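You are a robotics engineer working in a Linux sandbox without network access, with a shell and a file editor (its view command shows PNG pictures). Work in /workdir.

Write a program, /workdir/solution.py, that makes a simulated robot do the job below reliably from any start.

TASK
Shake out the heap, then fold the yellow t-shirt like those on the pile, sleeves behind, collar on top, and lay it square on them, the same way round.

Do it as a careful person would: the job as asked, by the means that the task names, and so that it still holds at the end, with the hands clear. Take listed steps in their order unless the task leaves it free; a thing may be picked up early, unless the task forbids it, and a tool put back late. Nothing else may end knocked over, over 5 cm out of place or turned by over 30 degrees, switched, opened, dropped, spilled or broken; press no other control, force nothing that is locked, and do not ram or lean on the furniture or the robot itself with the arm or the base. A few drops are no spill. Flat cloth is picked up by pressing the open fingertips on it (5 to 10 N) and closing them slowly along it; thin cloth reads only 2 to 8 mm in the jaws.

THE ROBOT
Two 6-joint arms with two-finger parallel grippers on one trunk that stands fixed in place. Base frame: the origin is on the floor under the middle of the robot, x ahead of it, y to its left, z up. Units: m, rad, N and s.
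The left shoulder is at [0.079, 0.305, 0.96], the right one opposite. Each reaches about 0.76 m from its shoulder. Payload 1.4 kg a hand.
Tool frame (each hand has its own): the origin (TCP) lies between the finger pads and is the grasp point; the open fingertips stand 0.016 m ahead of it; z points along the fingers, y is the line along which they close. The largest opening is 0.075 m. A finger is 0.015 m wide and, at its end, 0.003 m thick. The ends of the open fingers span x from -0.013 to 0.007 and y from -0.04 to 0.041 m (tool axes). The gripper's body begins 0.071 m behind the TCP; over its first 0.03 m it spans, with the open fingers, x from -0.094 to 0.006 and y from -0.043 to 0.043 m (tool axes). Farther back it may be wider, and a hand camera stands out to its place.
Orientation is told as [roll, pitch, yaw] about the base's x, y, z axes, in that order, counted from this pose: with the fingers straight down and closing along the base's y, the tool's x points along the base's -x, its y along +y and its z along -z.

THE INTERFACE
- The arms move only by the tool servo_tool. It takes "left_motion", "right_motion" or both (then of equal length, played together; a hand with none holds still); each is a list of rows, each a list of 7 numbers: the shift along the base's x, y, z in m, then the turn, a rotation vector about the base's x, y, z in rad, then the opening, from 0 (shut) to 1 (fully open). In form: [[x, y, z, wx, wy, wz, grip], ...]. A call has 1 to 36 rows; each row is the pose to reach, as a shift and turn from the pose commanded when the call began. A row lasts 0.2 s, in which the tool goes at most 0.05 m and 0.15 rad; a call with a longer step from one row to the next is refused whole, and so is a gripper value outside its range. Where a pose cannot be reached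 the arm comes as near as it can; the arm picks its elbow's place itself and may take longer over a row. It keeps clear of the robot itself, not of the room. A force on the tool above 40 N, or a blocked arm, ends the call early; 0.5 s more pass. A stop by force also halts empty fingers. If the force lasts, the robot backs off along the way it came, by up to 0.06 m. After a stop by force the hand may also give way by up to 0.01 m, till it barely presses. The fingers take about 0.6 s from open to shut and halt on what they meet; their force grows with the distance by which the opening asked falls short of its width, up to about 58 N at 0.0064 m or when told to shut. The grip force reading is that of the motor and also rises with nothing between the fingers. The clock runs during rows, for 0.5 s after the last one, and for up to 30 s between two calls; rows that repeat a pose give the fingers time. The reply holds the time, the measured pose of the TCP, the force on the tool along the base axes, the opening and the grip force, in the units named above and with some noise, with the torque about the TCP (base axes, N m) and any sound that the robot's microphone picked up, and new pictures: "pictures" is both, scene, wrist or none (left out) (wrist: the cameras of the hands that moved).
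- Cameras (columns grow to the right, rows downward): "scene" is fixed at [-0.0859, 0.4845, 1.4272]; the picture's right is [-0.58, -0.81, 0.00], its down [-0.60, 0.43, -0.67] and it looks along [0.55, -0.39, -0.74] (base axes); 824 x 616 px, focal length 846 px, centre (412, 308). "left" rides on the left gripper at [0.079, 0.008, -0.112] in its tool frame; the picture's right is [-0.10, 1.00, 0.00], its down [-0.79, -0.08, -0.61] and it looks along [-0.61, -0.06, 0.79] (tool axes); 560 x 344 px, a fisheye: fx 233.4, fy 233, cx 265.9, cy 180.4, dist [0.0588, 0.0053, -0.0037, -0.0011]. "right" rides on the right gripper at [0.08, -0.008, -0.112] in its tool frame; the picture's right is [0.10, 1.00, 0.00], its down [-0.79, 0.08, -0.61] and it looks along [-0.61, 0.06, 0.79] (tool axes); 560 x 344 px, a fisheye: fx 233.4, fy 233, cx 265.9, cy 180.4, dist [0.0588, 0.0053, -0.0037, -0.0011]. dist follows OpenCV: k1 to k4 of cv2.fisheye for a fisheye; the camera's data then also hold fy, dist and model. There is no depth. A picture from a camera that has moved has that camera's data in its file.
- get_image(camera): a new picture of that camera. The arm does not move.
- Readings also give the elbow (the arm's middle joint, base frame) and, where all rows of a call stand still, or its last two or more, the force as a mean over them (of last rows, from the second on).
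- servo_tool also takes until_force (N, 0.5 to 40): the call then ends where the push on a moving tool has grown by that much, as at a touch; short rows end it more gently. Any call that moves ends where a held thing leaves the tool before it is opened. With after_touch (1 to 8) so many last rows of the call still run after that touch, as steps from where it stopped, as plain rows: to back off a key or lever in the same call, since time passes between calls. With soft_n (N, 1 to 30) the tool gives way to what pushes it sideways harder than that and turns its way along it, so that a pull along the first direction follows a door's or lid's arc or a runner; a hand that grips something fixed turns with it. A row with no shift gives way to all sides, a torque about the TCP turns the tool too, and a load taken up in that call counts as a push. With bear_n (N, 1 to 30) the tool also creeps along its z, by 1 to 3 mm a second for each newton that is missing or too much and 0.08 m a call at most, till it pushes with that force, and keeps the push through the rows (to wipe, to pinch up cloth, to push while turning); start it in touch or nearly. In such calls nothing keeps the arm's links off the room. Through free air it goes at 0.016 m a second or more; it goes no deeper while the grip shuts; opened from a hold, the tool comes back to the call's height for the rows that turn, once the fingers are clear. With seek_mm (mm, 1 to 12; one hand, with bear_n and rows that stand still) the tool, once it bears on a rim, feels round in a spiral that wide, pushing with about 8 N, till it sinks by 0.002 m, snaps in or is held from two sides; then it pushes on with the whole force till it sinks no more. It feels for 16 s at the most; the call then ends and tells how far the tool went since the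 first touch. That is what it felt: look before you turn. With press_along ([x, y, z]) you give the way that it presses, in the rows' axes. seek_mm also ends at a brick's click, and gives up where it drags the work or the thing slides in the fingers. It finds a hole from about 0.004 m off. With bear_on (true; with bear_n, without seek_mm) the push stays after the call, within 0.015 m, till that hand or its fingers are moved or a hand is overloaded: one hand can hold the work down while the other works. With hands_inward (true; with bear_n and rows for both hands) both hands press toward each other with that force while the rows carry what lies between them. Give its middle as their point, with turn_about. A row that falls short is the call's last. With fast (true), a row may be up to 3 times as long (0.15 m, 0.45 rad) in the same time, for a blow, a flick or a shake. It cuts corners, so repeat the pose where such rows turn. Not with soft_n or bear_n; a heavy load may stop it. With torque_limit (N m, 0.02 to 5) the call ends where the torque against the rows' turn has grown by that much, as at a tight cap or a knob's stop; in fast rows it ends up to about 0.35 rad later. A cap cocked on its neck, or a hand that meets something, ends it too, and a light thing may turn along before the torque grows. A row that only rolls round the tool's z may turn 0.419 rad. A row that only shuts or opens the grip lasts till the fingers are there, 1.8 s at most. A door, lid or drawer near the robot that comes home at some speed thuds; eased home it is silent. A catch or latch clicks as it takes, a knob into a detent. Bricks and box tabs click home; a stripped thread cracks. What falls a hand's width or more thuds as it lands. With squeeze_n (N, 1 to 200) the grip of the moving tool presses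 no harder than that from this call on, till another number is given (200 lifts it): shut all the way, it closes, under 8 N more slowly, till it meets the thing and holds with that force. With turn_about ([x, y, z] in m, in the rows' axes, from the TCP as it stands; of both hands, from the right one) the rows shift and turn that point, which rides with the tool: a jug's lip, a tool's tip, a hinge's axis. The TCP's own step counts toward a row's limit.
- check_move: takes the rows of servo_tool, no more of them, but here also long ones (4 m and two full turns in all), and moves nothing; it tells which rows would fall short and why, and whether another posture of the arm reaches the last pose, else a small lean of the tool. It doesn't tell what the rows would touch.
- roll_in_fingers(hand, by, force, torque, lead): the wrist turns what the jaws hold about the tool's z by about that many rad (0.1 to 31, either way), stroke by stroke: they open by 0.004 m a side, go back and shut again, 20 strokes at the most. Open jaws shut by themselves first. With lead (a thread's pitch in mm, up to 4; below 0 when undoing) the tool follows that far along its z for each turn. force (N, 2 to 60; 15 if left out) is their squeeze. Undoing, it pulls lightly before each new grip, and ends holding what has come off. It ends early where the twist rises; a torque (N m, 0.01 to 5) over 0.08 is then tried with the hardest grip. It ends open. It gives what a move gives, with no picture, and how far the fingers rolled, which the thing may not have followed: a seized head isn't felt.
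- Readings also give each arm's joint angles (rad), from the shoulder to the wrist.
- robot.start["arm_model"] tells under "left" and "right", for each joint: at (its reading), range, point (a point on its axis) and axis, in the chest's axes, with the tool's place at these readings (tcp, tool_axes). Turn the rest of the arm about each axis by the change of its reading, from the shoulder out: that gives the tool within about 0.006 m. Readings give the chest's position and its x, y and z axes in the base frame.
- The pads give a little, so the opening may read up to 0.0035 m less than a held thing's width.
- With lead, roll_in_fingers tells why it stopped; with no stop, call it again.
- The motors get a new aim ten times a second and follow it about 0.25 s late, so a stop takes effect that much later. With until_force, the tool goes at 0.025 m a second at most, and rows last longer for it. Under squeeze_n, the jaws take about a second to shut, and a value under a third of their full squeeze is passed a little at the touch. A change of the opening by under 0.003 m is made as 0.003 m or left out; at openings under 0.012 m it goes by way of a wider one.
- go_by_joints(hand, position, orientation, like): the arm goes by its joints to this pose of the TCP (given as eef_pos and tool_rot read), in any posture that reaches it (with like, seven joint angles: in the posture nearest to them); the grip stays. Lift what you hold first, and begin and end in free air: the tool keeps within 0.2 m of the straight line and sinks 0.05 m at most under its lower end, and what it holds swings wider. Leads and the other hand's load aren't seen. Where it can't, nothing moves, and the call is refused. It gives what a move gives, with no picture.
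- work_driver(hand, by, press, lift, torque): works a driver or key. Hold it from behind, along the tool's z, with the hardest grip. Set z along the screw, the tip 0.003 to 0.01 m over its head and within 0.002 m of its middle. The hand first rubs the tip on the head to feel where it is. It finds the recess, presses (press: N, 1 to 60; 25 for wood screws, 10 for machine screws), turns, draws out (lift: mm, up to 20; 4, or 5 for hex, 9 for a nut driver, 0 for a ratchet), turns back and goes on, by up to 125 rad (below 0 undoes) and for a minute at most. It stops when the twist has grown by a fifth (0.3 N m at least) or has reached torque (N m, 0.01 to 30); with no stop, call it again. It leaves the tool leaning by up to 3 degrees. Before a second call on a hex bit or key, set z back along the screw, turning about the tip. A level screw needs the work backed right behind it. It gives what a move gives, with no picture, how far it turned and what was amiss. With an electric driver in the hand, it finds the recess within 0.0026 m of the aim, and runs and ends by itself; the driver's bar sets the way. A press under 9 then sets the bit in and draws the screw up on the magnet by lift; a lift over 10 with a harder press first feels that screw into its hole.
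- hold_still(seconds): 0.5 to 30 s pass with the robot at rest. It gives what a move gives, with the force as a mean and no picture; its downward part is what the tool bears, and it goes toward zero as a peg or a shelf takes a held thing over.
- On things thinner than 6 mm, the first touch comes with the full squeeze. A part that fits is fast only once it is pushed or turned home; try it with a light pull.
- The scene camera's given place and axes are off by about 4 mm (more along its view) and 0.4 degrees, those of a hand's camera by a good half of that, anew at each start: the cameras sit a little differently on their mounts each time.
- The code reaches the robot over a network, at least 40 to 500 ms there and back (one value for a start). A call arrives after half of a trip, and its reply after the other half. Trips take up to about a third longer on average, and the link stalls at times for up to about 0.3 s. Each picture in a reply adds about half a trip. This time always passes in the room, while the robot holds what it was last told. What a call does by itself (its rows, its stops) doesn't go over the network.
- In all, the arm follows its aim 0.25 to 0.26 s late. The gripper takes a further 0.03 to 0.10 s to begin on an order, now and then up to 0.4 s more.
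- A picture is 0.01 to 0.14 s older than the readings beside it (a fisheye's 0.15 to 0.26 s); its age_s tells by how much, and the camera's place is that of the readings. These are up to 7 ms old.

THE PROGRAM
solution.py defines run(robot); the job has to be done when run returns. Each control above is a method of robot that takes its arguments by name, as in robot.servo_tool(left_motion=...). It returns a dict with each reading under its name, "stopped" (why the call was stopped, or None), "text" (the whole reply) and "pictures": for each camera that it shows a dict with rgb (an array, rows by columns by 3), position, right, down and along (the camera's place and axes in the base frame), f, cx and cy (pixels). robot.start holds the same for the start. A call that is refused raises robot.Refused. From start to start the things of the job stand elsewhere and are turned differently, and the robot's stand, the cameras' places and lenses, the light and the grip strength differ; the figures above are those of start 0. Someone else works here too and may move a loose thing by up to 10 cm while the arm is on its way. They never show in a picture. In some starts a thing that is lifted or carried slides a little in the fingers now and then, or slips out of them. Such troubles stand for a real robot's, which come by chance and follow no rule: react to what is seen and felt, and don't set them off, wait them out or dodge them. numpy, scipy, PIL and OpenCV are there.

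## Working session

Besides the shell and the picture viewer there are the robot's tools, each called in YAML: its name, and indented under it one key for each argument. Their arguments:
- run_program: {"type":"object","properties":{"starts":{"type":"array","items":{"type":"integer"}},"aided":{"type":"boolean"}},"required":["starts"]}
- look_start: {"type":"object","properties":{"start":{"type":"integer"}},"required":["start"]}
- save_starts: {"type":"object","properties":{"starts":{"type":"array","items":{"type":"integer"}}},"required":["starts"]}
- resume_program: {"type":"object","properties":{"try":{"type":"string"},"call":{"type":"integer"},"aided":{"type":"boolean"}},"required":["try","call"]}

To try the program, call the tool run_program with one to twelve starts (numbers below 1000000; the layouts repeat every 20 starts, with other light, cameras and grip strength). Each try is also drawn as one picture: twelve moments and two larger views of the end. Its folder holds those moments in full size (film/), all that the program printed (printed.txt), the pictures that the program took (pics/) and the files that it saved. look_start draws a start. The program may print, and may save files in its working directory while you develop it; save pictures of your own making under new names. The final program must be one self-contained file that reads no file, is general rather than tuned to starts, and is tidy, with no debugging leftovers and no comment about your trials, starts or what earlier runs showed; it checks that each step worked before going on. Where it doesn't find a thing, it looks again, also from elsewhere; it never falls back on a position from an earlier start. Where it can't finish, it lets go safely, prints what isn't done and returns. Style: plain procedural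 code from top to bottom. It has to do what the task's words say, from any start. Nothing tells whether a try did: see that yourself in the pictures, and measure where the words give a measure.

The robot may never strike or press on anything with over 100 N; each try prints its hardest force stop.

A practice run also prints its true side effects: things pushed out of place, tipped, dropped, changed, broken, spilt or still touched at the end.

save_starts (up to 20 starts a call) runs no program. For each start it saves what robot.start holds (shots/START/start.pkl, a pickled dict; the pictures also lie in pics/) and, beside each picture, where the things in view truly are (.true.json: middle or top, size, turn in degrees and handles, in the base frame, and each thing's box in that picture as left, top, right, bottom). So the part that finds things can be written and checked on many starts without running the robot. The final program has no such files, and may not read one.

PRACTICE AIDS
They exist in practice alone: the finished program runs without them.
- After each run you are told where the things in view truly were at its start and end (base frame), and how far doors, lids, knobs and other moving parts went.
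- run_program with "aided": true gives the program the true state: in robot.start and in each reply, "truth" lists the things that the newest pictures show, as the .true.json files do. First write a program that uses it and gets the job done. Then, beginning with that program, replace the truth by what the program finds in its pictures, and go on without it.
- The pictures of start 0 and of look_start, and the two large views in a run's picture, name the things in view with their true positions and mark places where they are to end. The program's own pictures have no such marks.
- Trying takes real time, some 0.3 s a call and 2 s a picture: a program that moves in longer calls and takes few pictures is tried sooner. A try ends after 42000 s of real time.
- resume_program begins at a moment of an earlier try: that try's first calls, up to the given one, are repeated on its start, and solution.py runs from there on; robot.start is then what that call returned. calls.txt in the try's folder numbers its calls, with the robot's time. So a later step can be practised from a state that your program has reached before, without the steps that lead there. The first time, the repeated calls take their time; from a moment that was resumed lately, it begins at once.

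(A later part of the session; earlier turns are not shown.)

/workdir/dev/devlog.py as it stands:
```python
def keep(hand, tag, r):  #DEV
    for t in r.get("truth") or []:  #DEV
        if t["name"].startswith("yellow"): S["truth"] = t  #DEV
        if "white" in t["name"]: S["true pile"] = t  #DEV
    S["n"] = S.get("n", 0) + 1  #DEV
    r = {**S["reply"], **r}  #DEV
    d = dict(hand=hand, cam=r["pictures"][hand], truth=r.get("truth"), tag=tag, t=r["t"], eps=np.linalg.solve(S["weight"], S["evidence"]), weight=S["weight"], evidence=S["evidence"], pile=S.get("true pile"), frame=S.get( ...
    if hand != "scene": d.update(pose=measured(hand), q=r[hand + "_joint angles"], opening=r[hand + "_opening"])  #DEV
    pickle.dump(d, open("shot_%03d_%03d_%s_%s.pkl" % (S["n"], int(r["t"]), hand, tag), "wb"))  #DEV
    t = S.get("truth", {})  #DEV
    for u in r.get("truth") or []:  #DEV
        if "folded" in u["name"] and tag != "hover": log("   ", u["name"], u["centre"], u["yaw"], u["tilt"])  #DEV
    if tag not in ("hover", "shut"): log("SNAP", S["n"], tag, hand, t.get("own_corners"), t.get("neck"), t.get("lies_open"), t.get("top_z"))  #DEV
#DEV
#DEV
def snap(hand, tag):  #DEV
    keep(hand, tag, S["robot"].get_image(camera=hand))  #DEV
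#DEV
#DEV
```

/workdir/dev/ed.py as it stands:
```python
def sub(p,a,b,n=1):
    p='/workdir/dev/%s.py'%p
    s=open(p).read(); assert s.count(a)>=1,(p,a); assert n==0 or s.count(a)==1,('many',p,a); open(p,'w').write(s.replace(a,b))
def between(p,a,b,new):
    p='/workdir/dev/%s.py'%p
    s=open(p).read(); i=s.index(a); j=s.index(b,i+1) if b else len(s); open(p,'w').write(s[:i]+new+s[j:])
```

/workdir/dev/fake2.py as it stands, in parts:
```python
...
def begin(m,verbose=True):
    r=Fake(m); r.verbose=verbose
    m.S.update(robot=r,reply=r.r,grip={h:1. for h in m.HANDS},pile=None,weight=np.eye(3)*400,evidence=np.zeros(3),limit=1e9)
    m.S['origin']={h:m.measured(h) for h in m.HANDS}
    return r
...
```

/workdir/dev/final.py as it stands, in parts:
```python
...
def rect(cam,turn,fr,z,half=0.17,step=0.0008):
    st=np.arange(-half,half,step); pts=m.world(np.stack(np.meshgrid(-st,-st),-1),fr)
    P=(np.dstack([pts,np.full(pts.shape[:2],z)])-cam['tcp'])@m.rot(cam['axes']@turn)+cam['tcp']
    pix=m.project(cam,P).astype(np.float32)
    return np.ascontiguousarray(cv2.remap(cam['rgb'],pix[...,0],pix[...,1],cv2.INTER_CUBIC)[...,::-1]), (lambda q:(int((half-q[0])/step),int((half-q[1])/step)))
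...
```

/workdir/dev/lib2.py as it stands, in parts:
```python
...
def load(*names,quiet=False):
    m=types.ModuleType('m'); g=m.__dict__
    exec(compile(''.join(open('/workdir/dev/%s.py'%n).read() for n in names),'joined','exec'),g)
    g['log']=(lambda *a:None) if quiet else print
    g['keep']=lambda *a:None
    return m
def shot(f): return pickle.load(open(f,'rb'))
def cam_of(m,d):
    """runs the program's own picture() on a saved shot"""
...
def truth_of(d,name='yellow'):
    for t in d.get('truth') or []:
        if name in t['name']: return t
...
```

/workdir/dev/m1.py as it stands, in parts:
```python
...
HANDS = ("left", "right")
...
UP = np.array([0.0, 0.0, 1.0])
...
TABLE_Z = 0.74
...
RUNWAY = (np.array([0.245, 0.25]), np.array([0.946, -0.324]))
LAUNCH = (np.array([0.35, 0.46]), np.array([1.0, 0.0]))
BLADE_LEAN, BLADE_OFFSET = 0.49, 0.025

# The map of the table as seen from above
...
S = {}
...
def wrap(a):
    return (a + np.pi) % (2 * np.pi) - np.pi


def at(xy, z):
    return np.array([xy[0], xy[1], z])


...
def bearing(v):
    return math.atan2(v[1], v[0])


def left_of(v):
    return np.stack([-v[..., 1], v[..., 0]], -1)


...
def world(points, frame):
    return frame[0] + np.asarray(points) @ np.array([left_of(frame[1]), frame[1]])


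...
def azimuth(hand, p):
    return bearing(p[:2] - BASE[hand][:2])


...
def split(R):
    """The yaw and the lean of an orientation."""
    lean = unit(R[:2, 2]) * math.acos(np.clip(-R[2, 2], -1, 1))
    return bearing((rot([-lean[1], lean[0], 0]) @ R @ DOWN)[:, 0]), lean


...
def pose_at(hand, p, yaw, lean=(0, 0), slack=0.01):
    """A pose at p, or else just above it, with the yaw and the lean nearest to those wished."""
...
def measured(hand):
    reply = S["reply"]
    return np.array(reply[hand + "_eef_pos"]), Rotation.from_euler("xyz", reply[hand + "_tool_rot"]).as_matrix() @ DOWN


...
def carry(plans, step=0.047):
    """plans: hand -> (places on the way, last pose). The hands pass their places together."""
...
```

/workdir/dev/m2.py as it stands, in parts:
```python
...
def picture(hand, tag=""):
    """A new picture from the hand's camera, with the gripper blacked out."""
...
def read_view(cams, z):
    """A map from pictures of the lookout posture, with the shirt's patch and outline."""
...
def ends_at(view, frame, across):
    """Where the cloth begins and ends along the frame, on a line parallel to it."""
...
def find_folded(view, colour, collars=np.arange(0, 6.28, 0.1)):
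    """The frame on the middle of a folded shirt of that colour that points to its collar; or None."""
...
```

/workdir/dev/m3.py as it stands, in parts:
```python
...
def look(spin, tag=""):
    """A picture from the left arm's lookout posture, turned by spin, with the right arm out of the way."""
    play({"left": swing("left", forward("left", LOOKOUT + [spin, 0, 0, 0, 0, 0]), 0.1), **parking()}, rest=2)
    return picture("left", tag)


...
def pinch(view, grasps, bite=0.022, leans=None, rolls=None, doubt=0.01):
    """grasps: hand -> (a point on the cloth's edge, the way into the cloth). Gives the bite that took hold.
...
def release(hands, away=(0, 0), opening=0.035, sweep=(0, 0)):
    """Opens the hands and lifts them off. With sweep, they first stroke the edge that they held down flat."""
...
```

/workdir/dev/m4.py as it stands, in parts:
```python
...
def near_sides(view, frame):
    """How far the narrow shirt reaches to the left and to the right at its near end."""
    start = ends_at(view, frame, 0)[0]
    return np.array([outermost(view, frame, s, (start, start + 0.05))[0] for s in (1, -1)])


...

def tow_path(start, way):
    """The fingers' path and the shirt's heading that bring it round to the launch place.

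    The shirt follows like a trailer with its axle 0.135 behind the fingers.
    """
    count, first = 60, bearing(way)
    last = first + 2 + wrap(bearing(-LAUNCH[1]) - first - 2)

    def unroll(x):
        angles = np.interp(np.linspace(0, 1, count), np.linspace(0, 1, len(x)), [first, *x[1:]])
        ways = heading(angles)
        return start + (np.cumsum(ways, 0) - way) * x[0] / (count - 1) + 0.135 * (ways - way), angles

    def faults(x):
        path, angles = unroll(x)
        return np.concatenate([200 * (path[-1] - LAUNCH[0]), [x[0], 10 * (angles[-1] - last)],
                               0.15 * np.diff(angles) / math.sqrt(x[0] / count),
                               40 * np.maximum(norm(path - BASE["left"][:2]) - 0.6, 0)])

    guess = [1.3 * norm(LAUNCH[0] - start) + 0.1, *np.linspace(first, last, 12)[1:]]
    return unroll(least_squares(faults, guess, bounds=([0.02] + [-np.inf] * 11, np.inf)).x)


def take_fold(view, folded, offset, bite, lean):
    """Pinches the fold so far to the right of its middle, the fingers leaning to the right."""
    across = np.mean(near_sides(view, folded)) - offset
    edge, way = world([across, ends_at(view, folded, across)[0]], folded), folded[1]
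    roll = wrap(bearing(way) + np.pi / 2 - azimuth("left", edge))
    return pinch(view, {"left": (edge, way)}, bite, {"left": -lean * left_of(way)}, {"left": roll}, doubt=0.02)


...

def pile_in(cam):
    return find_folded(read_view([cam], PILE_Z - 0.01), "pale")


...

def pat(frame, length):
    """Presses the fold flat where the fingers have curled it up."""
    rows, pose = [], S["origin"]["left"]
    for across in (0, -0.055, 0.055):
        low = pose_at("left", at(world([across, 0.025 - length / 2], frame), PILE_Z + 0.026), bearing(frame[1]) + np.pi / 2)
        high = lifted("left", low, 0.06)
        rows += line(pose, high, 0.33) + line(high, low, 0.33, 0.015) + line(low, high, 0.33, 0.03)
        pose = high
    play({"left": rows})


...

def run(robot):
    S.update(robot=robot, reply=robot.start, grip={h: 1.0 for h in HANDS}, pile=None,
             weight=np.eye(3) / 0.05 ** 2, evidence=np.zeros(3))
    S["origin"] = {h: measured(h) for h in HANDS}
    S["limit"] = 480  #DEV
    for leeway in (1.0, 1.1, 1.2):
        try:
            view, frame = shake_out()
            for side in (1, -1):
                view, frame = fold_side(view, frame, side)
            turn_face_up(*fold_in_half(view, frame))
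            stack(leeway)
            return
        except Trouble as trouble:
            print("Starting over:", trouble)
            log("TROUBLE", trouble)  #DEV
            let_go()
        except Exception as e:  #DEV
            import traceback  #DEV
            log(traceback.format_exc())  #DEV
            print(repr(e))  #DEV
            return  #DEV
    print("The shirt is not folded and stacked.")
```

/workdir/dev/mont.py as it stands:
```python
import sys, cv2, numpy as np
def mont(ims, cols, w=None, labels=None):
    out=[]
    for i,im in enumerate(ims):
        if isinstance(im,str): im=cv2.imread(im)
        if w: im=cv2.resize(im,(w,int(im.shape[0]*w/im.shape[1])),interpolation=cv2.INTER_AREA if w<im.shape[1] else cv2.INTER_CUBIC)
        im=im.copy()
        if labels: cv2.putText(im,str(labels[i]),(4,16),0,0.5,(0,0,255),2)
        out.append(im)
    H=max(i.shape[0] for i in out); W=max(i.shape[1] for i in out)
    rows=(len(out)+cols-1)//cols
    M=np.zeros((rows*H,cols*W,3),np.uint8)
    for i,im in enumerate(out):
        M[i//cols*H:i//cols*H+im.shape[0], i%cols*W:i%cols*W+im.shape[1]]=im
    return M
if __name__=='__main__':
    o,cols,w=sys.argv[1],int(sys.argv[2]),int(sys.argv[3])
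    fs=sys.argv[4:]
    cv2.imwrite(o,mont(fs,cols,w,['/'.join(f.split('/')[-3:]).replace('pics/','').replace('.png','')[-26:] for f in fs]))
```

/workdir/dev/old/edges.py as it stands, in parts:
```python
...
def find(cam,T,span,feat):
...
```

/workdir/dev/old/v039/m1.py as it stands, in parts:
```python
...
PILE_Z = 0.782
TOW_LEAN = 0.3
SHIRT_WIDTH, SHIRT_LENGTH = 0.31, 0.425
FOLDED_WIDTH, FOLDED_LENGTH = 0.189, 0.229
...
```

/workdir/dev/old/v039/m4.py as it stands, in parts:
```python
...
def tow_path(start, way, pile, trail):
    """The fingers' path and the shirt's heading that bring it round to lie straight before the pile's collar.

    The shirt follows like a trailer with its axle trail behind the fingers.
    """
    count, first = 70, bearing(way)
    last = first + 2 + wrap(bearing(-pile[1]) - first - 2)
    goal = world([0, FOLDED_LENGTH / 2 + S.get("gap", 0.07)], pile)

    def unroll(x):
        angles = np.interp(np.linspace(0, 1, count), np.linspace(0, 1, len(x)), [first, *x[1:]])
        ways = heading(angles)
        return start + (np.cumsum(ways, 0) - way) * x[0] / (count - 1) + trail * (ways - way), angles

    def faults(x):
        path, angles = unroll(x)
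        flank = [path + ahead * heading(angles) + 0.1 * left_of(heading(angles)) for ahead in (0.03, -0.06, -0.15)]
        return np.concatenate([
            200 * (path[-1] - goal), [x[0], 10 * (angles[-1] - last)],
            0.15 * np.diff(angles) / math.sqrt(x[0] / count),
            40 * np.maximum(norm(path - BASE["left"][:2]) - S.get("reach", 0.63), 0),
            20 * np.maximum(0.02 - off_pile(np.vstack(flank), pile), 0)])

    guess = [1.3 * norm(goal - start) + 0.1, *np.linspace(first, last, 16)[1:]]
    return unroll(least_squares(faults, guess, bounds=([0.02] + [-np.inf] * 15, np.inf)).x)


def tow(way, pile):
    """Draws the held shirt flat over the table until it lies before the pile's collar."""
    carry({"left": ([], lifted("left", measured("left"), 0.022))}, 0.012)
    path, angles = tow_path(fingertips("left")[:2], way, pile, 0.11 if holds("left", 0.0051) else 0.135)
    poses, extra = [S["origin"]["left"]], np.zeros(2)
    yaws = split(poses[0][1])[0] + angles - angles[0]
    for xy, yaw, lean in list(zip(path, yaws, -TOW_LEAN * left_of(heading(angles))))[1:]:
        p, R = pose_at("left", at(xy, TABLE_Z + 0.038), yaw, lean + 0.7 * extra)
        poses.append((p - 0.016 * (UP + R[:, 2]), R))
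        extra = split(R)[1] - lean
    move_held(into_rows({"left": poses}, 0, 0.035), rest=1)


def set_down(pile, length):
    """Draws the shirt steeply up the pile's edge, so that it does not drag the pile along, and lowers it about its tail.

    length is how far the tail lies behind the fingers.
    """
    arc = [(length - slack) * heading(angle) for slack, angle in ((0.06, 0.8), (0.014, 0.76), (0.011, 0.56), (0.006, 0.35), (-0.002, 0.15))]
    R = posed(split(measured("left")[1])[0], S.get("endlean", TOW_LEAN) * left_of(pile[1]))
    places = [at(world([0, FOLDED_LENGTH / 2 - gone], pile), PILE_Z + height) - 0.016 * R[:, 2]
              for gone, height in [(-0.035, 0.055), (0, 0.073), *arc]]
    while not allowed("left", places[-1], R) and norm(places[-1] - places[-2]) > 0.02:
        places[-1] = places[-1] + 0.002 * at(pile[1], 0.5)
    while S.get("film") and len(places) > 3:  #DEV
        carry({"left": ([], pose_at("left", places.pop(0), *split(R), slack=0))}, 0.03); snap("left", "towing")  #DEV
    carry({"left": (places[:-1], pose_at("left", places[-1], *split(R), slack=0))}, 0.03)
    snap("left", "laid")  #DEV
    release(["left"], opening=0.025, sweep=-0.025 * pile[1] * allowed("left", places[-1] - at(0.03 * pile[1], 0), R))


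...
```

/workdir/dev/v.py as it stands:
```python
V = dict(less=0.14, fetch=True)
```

View /workdir/view/a.png

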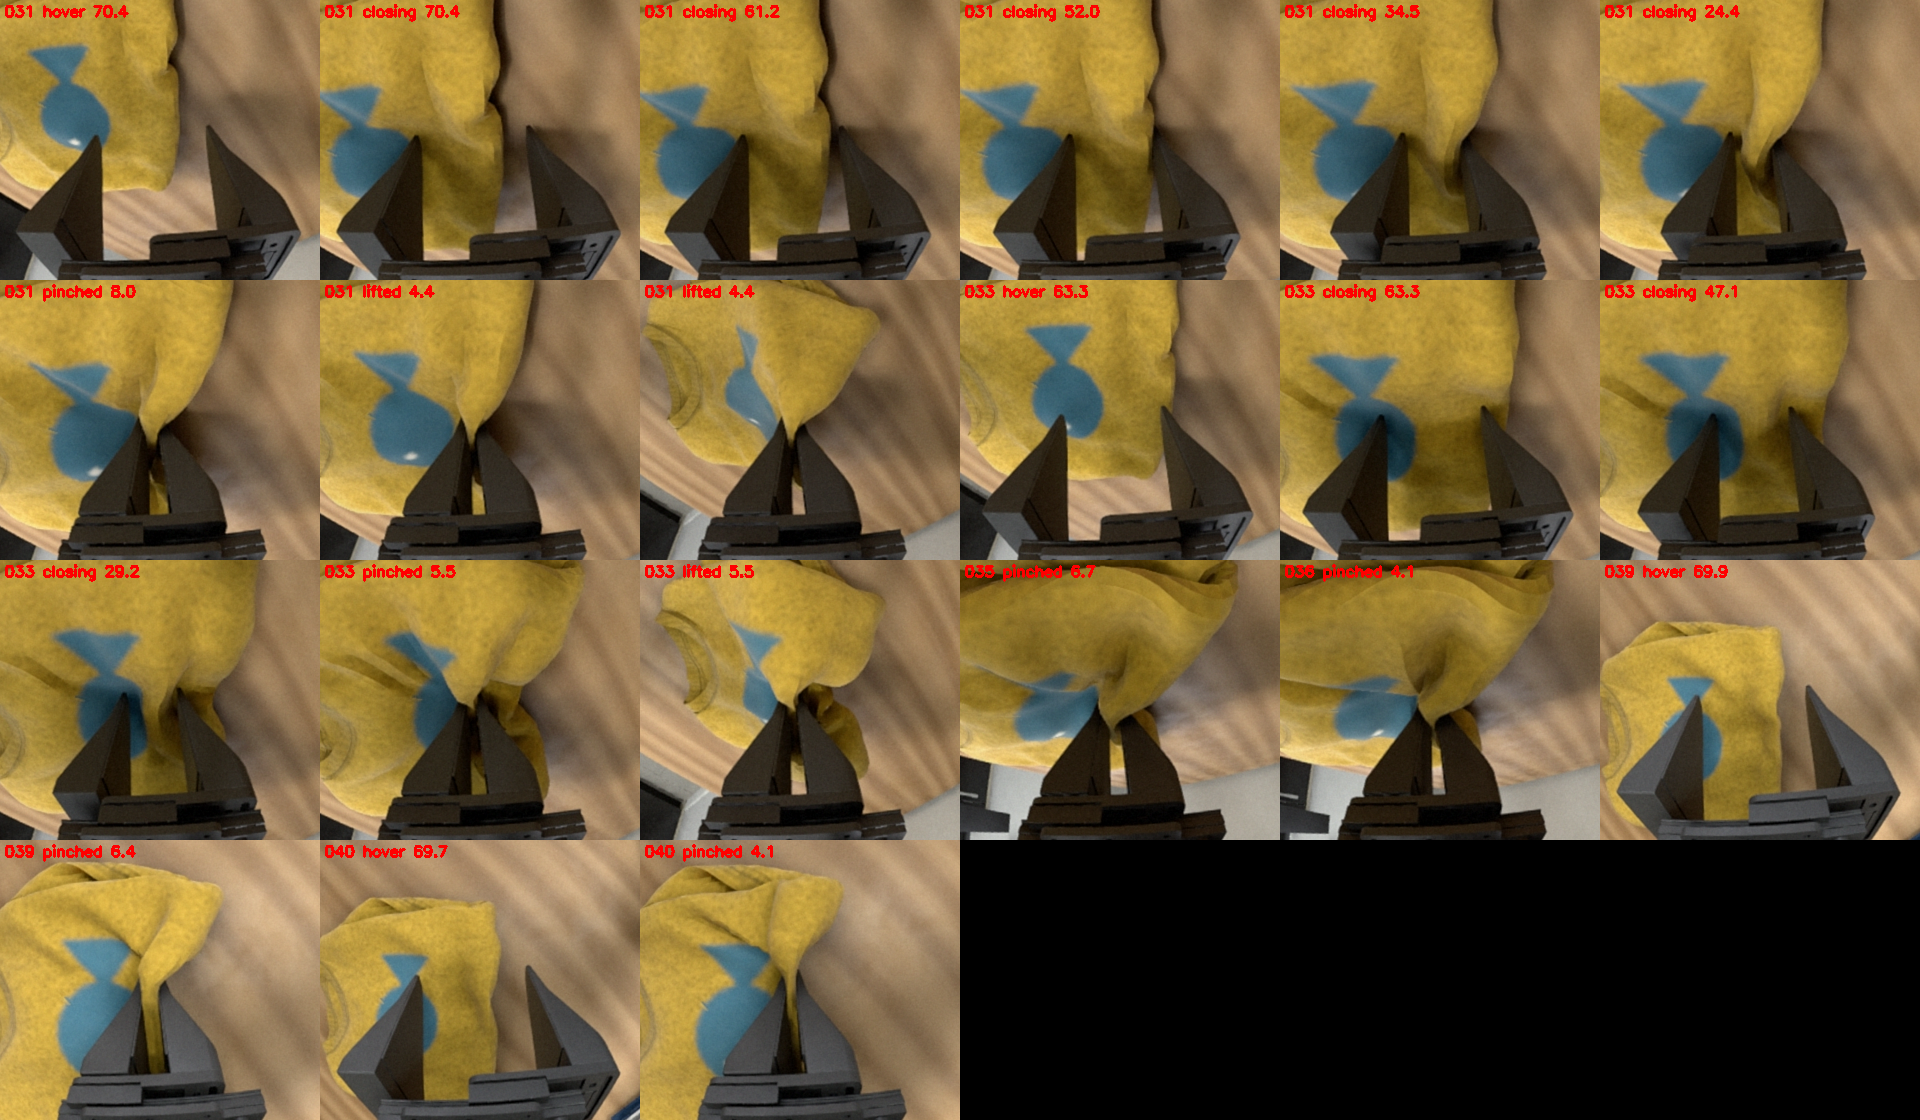

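```bash
cd /workdir/dev; mkdir -p old/v040; cp m?.py devlog.py old/v040/; python3 - <<'E'
from ed import *
old=open('old/v039/m4.py').read()
def piece(a,b): i=old.index(a); return old[i:old.index(b,i+1)]
sub('m1','''LAUNCH = (np.array([0.35, 0.46]), np.array([1.0, 0.0]))
BLADE_LEAN, BLADE_OFFSET = 0.49, 0.025
''','''TOW_LEAN = 0.3
''')
between('m4','def tow_path(','def pat(', piece('def pile_in(','def pat(').replace('S.get("gap", 0.07)','0.07').replace('S.get("reach", 0.63)','0.63').replace('S.get("endlean", TOW_LEAN)','TOW_LEAN')+'''def take_fold(view, folded, across=0.0, bite=0.052):
    """Pinches the fold near its middle."""
    across += np.mean(near_sides(view, folded))
    edge, way = world([across, ends_at(view, folded, across)[0]], folded), folded[1]
    roll = wrap(bearing(way) + np.pi / 2 - azimuth("left", edge))
    return pinch(view, {"left": (edge, way)}, bite, {"left": TOW_LEAN * left_of(way)}, {"left": roll}, doubt=0.02)


''')
open('x_lip.py','w').write('''

def run(robot):
    S.update(robot=robot, reply=robot.start, grip={h: 0.1 for h in HANDS}, weight=np.eye(3) / 0.01 ** 2, pile=None, limit=1e9)
    S["evidence"] = S["weight"] @ [0.018, -0.009, 0.019]
    S["origin"] = {h: measured(h) for h in HANDS}
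    view = read_view([picture("left", "flipped")], TABLE_Z + 0.015)
    for step in V:
        folded = find_folded(view, "yellow", np.pi + np.arange(-1, 1.01, 0.1))
        if step[0] == "look":
            view = read_view([look(0, "flipped")], TABLE_Z + 0.015)
            continue
        kind, across, bite, sweep = step
        take_fold(view, folded, across, bite)
        p, R = measured("left")
        snap("left", "pinched")
        if kind == "lift":
            carry({"left": ([p + 0.03 * UP], pose_at("left", p + at(0.03 * folded[1], 0.125), *split(R)))}, 0.03)
            snap("left", "towing"); snap("scene", "hang")
            carry({"left": ([p + at(0.01 * folded[1], 0.07)], pose_at("left", p + 0.012 * UP, *split(R)))}, 0.03)
        release(["left"], opening=0.025, sweep=-sweep * folded[1])
    print([l[l.find("open"):][:11] for l in open("log.txt") if " open " in l and "left" in l])
''')
open('v.py','w').write('''V = [("crease", 0.06, 0.038, 0), ("crease", -0.06, 0.038, 0), ("look",), ("lift", 0, 0.045, 0.025), ("look",), ("lift", 0, 0.052, 0), ("look",), ("lift", 0, 0.045, 0.025), ("look",)]
''')
E
./mk.sh x_lip v; cat > /tmp/t22.py <<'E'
import sys,time; sys.path.insert(0,'/workdir/dev')
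from fake2 import *
m=load('m1','m2','m3','m4',sys.argv[1],'v',quiet=True); m.snap=lambda *a:None; m.shift_of=lambda *a:(np.zeros(2),1)
r=begin(m,True); m.look(0); r.start=r.r
cam=cam_of(m,shot(glob.glob('/workdir/runs/038_start40/shot_001*')[0])); m.picture=lambda *a:cam
try: m.run(r)
except FileNotFoundError: pass
E
python3 /tmp/t22.py x_lip | cut -c1-170
```

```text
  t=3.9 n=16 l [0.407 0.204 1.251] y1.7 l[ 0.8 -0.2] r [ 0.38 -0.23  0.98] y0.3 l[0. 0.] near 0.219 
  t=9.8 n=26 l [0.542 0.167 0.817] y-1.4 l[-0.1 -0.3] near 0.252 
  t=11.5 n=5 l [0.542 0.167 0.753] y-1.4 l[-0.1 -0.3] near 0.295 
  t=13.2 n=5 l [0.514 0.163 0.753] y-1.4 l[-0.1 -0.3] near 0.310 
  t=15.3 n=7 l [0.516 0.174 0.868] y-1.4 l[-0.1 -0.3] near 0.263 
  t=17.2 n=6 l [0.536 0.287 0.817] y-1.4 l[-0.1 -0.3] near 0.301 
  t=18.9 n=5 l [0.536 0.287 0.753] y-1.4 l[-0.1 -0.3] near 0.398 
  t=20.6 n=5 l [0.508 0.283 0.753] y-1.4 l[-0.1 -0.3] near 0.409 
  t=22.7 n=7 l [0.51  0.294 0.868] y-1.4 l[-0.1 -0.3] near 0.378 
  t=28.4 n=25 l [0.407 0.204 1.251] y1.7 l[ 0.8 -0.2] r [ 0.38 -0.23  0.98] y0.3 l[0. 0.] near 0.326 
  t=34.3 n=26 l [0.539 0.227 0.817] y-1.4 l[-0.1 -0.3] near 0.301 
  t=36.0 n=5 l [0.539 0.227 0.753] y-1.4 l[-0.1 -0.3] near 0.345 
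  t=37.7 n=5 l [0.507 0.223 0.753] y-1.4 l[-0.1 -0.3] near 0.358 
  t=39.4 n=5 l [0.478 0.219 0.878] y-1.4 l[-0.1 -0.3] near 0.303 
  t=40.9 n=4 l [0.507 0.223 0.765] y-1.4 l[-0.1 -0.3] near 0.312 
  t=43.4 n=9 l [0.534 0.236 0.886] y-1.4 l[-0.1 -0.4] near 0.327 
  t=49.1 n=25 l [0.407 0.204 1.251] y1.7 l[ 0.8 -0.2] r [ 0.38 -0.23  0.98] y0.3 l[0. 0.] near 0.312 
  t=55.0 n=26 l [0.535 0.226 0.817] y-1.4 l[-0.1 -0.3] near 0.300 
  t=56.7 n=5 l [0.535 0.226 0.753] y-1.4 l[-0.1 -0.3] near 0.344 
  t=58.4 n=5 l [0.501 0.222 0.753] y-1.4 l[-0.1 -0.3] near 0.357 
  t=60.1 n=5 l [0.471 0.219 0.878] y-1.4 l[-0.1 -0.3] near 0.303 
  t=61.6 n=4 l [0.501 0.222 0.765] y-1.4 l[-0.1 -0.3] near 0.311 
  t=63.7 n=7 l [0.502 0.233 0.88 ] y-1.4 l[-0.1 -0.3] near 0.315 
  t=69.4 n=25 l [0.407 0.204 1.251] y1.7 l[ 0.8 -0.2] r [ 0.38 -0.23  0.98] y0.3 l[0. 0.] near 0.298 
  t=75.3 n=26 l [0.539 0.227 0.817] y-1.4 l[-0.1 -0.3] near 0.301 
  t=77.0 n=5 l [0.539 0.227 0.753] y-1.4 l[-0.1 -0.3] near 0.345 
  t=78.7 n=5 l [0.507 0.223 0.753] y-1.4 l[-0.1 -0.3] near 0.358 
  t=80.4 n=5 l [0.478 0.219 0.878] y-1.4 l[-0.1 -0.3] near 0.303 
  t=81.9 n=4 l [0.507 0.223 0.765] y-1.4 l[-0.1 -0.3] near 0.312 
  t=84.4 n=9 l [0.534 0.236 0.886] y-1.4 l[-0.1 -0.4] near 0.327 
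  t=90.1 n=25 l [0.407 0.204 1.251] y1.7 l[ 0.8 -0.2] r [ 0.38 -0.23  0.98] y0.3 l[0. 0.] near 0.312 
```

resume_program:
  try: "028_start40"
  call: 129
  aided: true

```text
start 40: the program ran to its end; ended at 386 s after 51 calls; force stops 0; side effects: none; picture: runs/041_start40/film.png
truly, at the start (base frame, m): yellow t-shirt middle [0.317, 0.342, 0.767], its own corners (two of the hem, then the upper outer ends) [[0.336, 0.289, 0.742], [0.386, 0.355, 0.742], [0.398, 0.397, 0.741], [0.277, 0.26, 0.741]], the middle of its top edge [0.285, 0.442, 0.749], 20% lying open; folded white t-shirt middle [0.078, 0.584, 0.771], turned -43.0 degrees; folded blue t-shirt middle [0.082, 0.595, 0.75], turned -46.0 degrees
truly, at the end (base frame, m): yellow t-shirt middle [0.516, 0.227, 0.761], its own corners (two of the hem, then the upper outer ends) [[0.424, 0.173, 0.75], [0.481, 0.32, 0.741], [0.504, 0.274, 0.746], [0.479, 0.224, 0.754]], the middle of its top edge [0.406, 0.237, 0.742], 26% lying open
['open 0.0557', 'open 0.0557', 'open 0.0062', 'open 0.0253', 'open 0.0564', 'open 0.0564', 'open 0.0067', 'open 0.0246', 'open 0.0071', 'open 0.0628', 'open 0.0628', 'open 0.0053', 'open 0.0046', 'open 0.0046', 'open 0.0246', 'open 0.0071', 'open 0.0697', 'open 0.0697', 'open 0.0067', 'open 0.006 ', 'open 0.006 ', 'open 0.0251', 'open 0.008 ', 'open 0.0628', 'open 0.0628', 'open 0.0067', 'open 0.0064', 'open 0.0064', 'open 0.0253', 'open 0.0069']
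```

```bash
cd /workdir; cat > dev/seq.py <<'E'
"""seq.py run -> table views and raw wrist views in order"""
import sys; sys.path.insert(0,'/workdir/dev')
from lib2 import *
import final
m=final.m; ims=[]; names=[]
for r in sys.argv[1:]:
  for f in sorted(glob.glob(r+'/shot_*.pkl')):
    d=shot(f); tag=d['tag']
    if tag in ('pinched','towing'):
        ims.append(cv2.resize(d['cam']['rgb'][0:320,100:420,::-1],(320,320))); names.append('%s %.1f'%(tag,1000*d['opening']))
    elif tag=='hang':
        c=d['cam']; t=truth_of(d); q=(np.array(t['centre'])-c['position'])@np.array([c['right'],c['down'],c['along']]).T
        x,y=int(c['cx']+c['f']*q[0]/q[2]),int(c['cy']+c['f']*q[1]/q[2]); big=np.pad(c['rgb'],((600,600),(600,600),(0,0)))
        ims.append(np.ascontiguousarray(big[y+440:y+760,x+440:x+760,::-1])); names.append('scene')
    elif tag=='flipped':
        cam=cam_of(m,d); fr=m.find_folded(m.read_view([cam],0.755),'yellow',np.pi+np.arange(-1,1.01,0.1))
        im,P=final.rect(cam,d['eps'],fr,0.755,0.16,0.001); cv2.rectangle(im,P((0.0945,0.1145)),P((-0.0945,-0.1145)),(0,0,255),1); ims.append(im); names.append('table z%.3f'%(truth_of(d) or {}).get('top_z',0))
cv2.imwrite('/workdir/view/a.png',mont(ims,6,None,names))
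E
python3 dev/seq.py runs/041_start40
```

```text
(no output)
```

View /workdir/view/a.png

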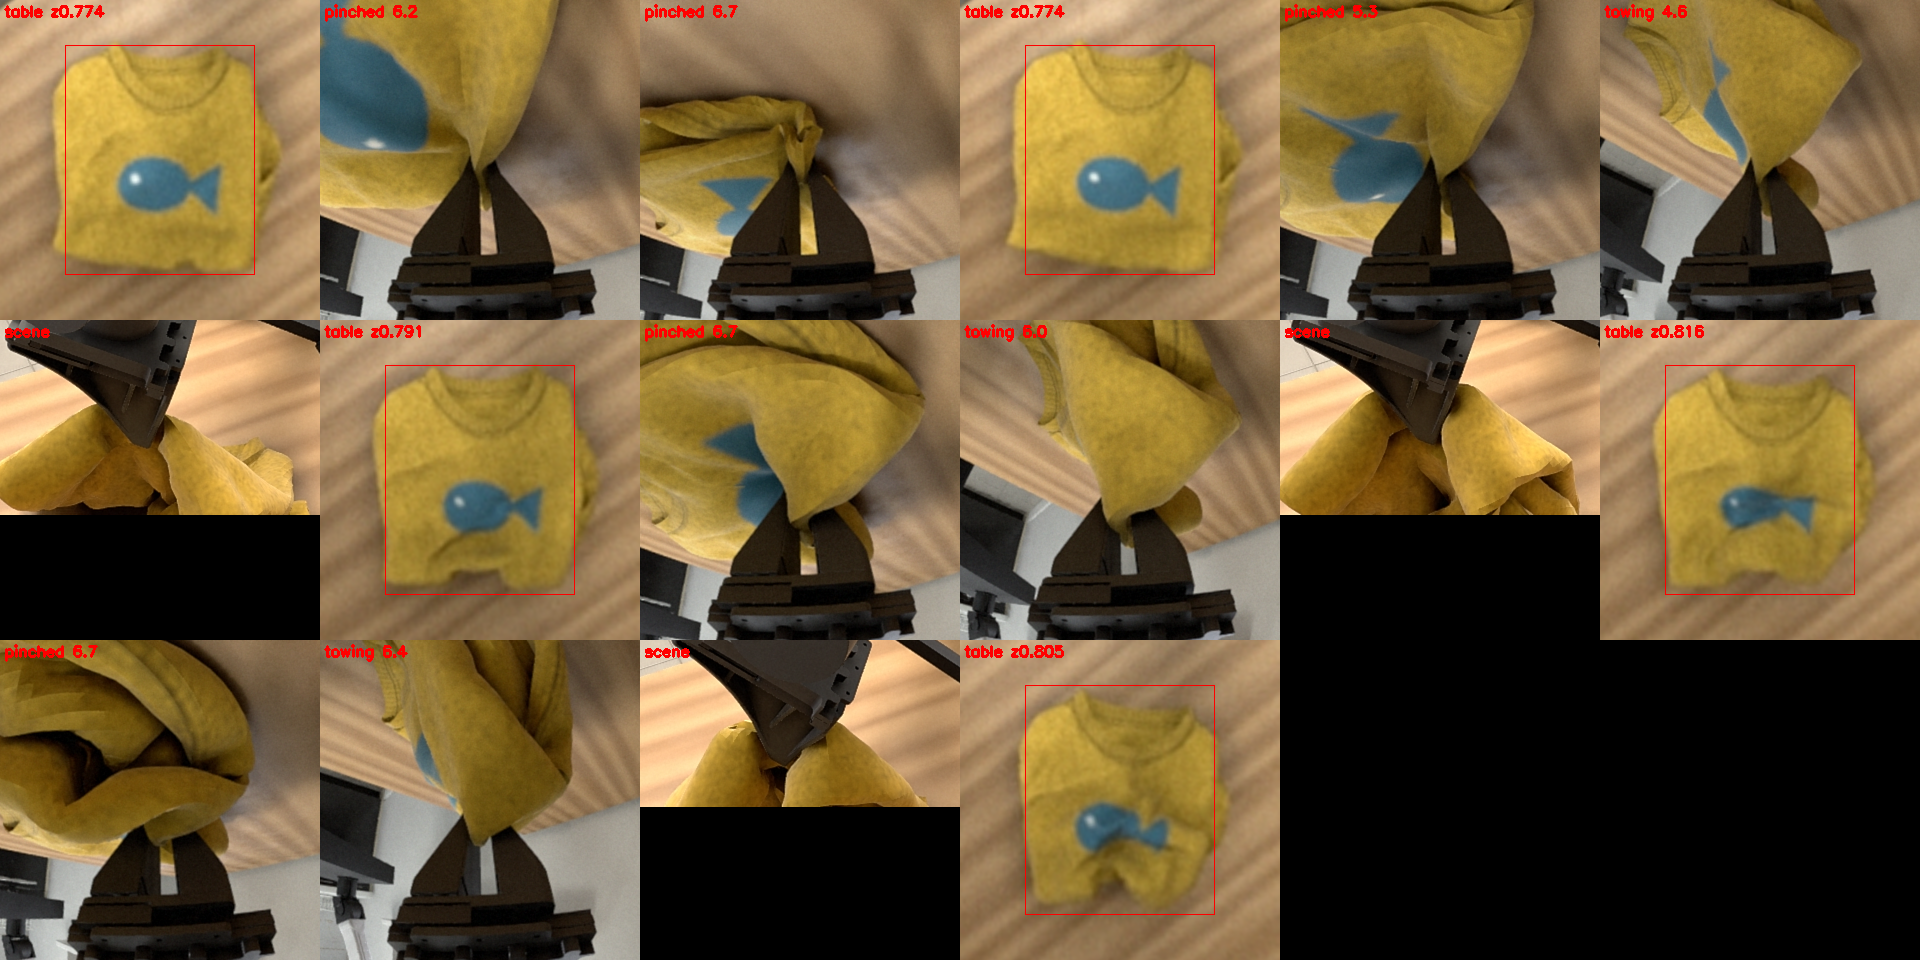

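```bash
cd /workdir; for r in runs/0{1,2}*; do n=$(grep -c "folded white" $r/log.txt 2>/dev/null); [ "$n" -gt 0 ] 2>/dev/null && echo "$r: $(grep '^ *folded white' $r/log.txt | sed 's/.*shirt //' | uniq | tr '\n' '|') blue: $(grep '^ *folded blue' $r/log.txt | sed 's/.*shirt //' | uniq | tr '\n' '|')"; done | cut -c1-330; ls runs | tr '\n' ' '
```

```text
runs/010_start0:  blue: 
runs/010_start10:  blue: 
runs/010_start11:  blue: 
runs/010_start12:  blue: 
runs/010_start13:  blue: 
runs/010_start14:  blue: 
runs/010_start16:  blue: 
runs/010_start17:  blue: 
runs/019_start10:  blue: 
runs/021_start17:  blue: 
runs/021_start21:  blue: 
runs/022_start21:  blue: 
runs/023_start21: [0.046, 0.622, 0.771] -60.0 0| blue: [0.053, 0.629, 0.75] -62.0 0|
runs/024_start21: [0.046, 0.622, 0.771] -60.0 0|[0.001, 0.585, 0.771] -53.0 0| blue: [0.053, 0.629, 0.75] -62.0 0|[0.053, 0.629, 0.75] -63.0 0|
runs/025_start21: [0.046, 0.622, 0.771] -60.0 0| blue: [0.053, 0.629, 0.75] -62.0 0|
runs/026_start21: [0.046, 0.622, 0.771] -60.0 0|[0.044, 0.621, 0.771] -59.0 0| blue: [0.053, 0.629, 0.75] -62.0 0|
runs/027_start24: [0.089, 0.601, 0.771] -22.0 0| blue: [0.09, 0.611, 0.75] -24.0 0|
runs/027_start31: [0.095, 0.602, 0.771] -44.0 0| blue: [0.099, 0.612, 0.75] -47.0 0|
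runs/028_start25: [-0.007, 0.622, 0.771] -57.0 0| blue: [0.001, 0.628, 0.75] -60.0 0|
runs/028_start28: [0.069, 0.629, 0.771] -72.0 0| blue: [0.073, 0.638, 0.75] -75.0 0|
runs/028_start32: [-0.026, 0.585, 0.771] -51.0 0|[-0.027, 0.585, 0.771] -50.0 0| blue: [-0.018, 0.591, 0.75] -53.0 0|
runs/028_start33: [0.04, 0.641, 0.771] -53.0 0|[0.04, 0.64, 0.771] -53.0 0| blue: [0.05, 0.645, 0.75] -56.0 0|
runs/028_start36: [0.066, 0.591, 0.771] -40.0 0| blue: [0.069, 0.605, 0.75] -42.0 0|
runs/028_start40: [0.078, 0.584, 0.771] -43.0 0| blue: [0.082, 0.595, 0.75] -46.0 0|
runs/028_start41: [0.046, 0.622, 0.771] -60.0 0| blue: [0.053, 0.629, 0.75] -62.0 0|
runs/028_start42: [0.011, 0.572, 0.771] -47.0 0| blue: [0.017, 0.58, 0.75] -50.0 0|
runs/028_start43: [0.0, 0.594, 0.771] -48.0 0| blue: [0.007, 0.601, 0.75] -51.0 0|
002_start1 003_start0 004_start15 005_start11 005_start12 005_start14 005_start15 006_start0 006_start1 006_start12 006_start15 006_start17 006_start3 006_start7 006_start9 007_start0 007_start10 007_start11 007_start12 007_start13 007_start14 007_start16 007_start17 007_start19 007_start2 007_start6 007_start9 008_start10 009_start10 010_start0 010_start10 010_start11 010_start12 010_start13 010_start14 010_start16 010_start17 011_start10 012_start10 013_start10 014_start10 015_start10 016_start0 016_start1 016_start10 016_start11 016_start2 016_start3 016_start4 016_start5 016_start6 016_start7 016_start8 016_start9 017_start0 017_start1 017_start2 018_start17 018_start3 019_start0 019_start1 019_start10 019_start11 019_start2 019_start3 019_start4 019_start5 019_start6 019_start7 019_start8 019_start9 020_start1 020_start10 020_start5 020_start9 021_start12 021_start13 021_start14 021_start15 021_start16 021_start17 021_start18 021_start19 021_start20 021_start21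 021_start22 021_start23 022_start21 023_start21 024_start21 025_start21 026_start21 027_start24 027_start25 027_start26 027_start27 027_start28 027_start29 027_start30 027_start31 027_start32 027_start34 027_start37 027_start39 028_start25 028_start28 028_start29 028_start32 028_start33 028_start35 028_start36 028_start38 028_start40 028_start41 028_start42 028_start43 029_start40 030_start41 031_start40 032_start40 033_start40 034_start40 035_start40 036_start40 037_start40 038_start40 039_start40 040_start40 041_start40 
```

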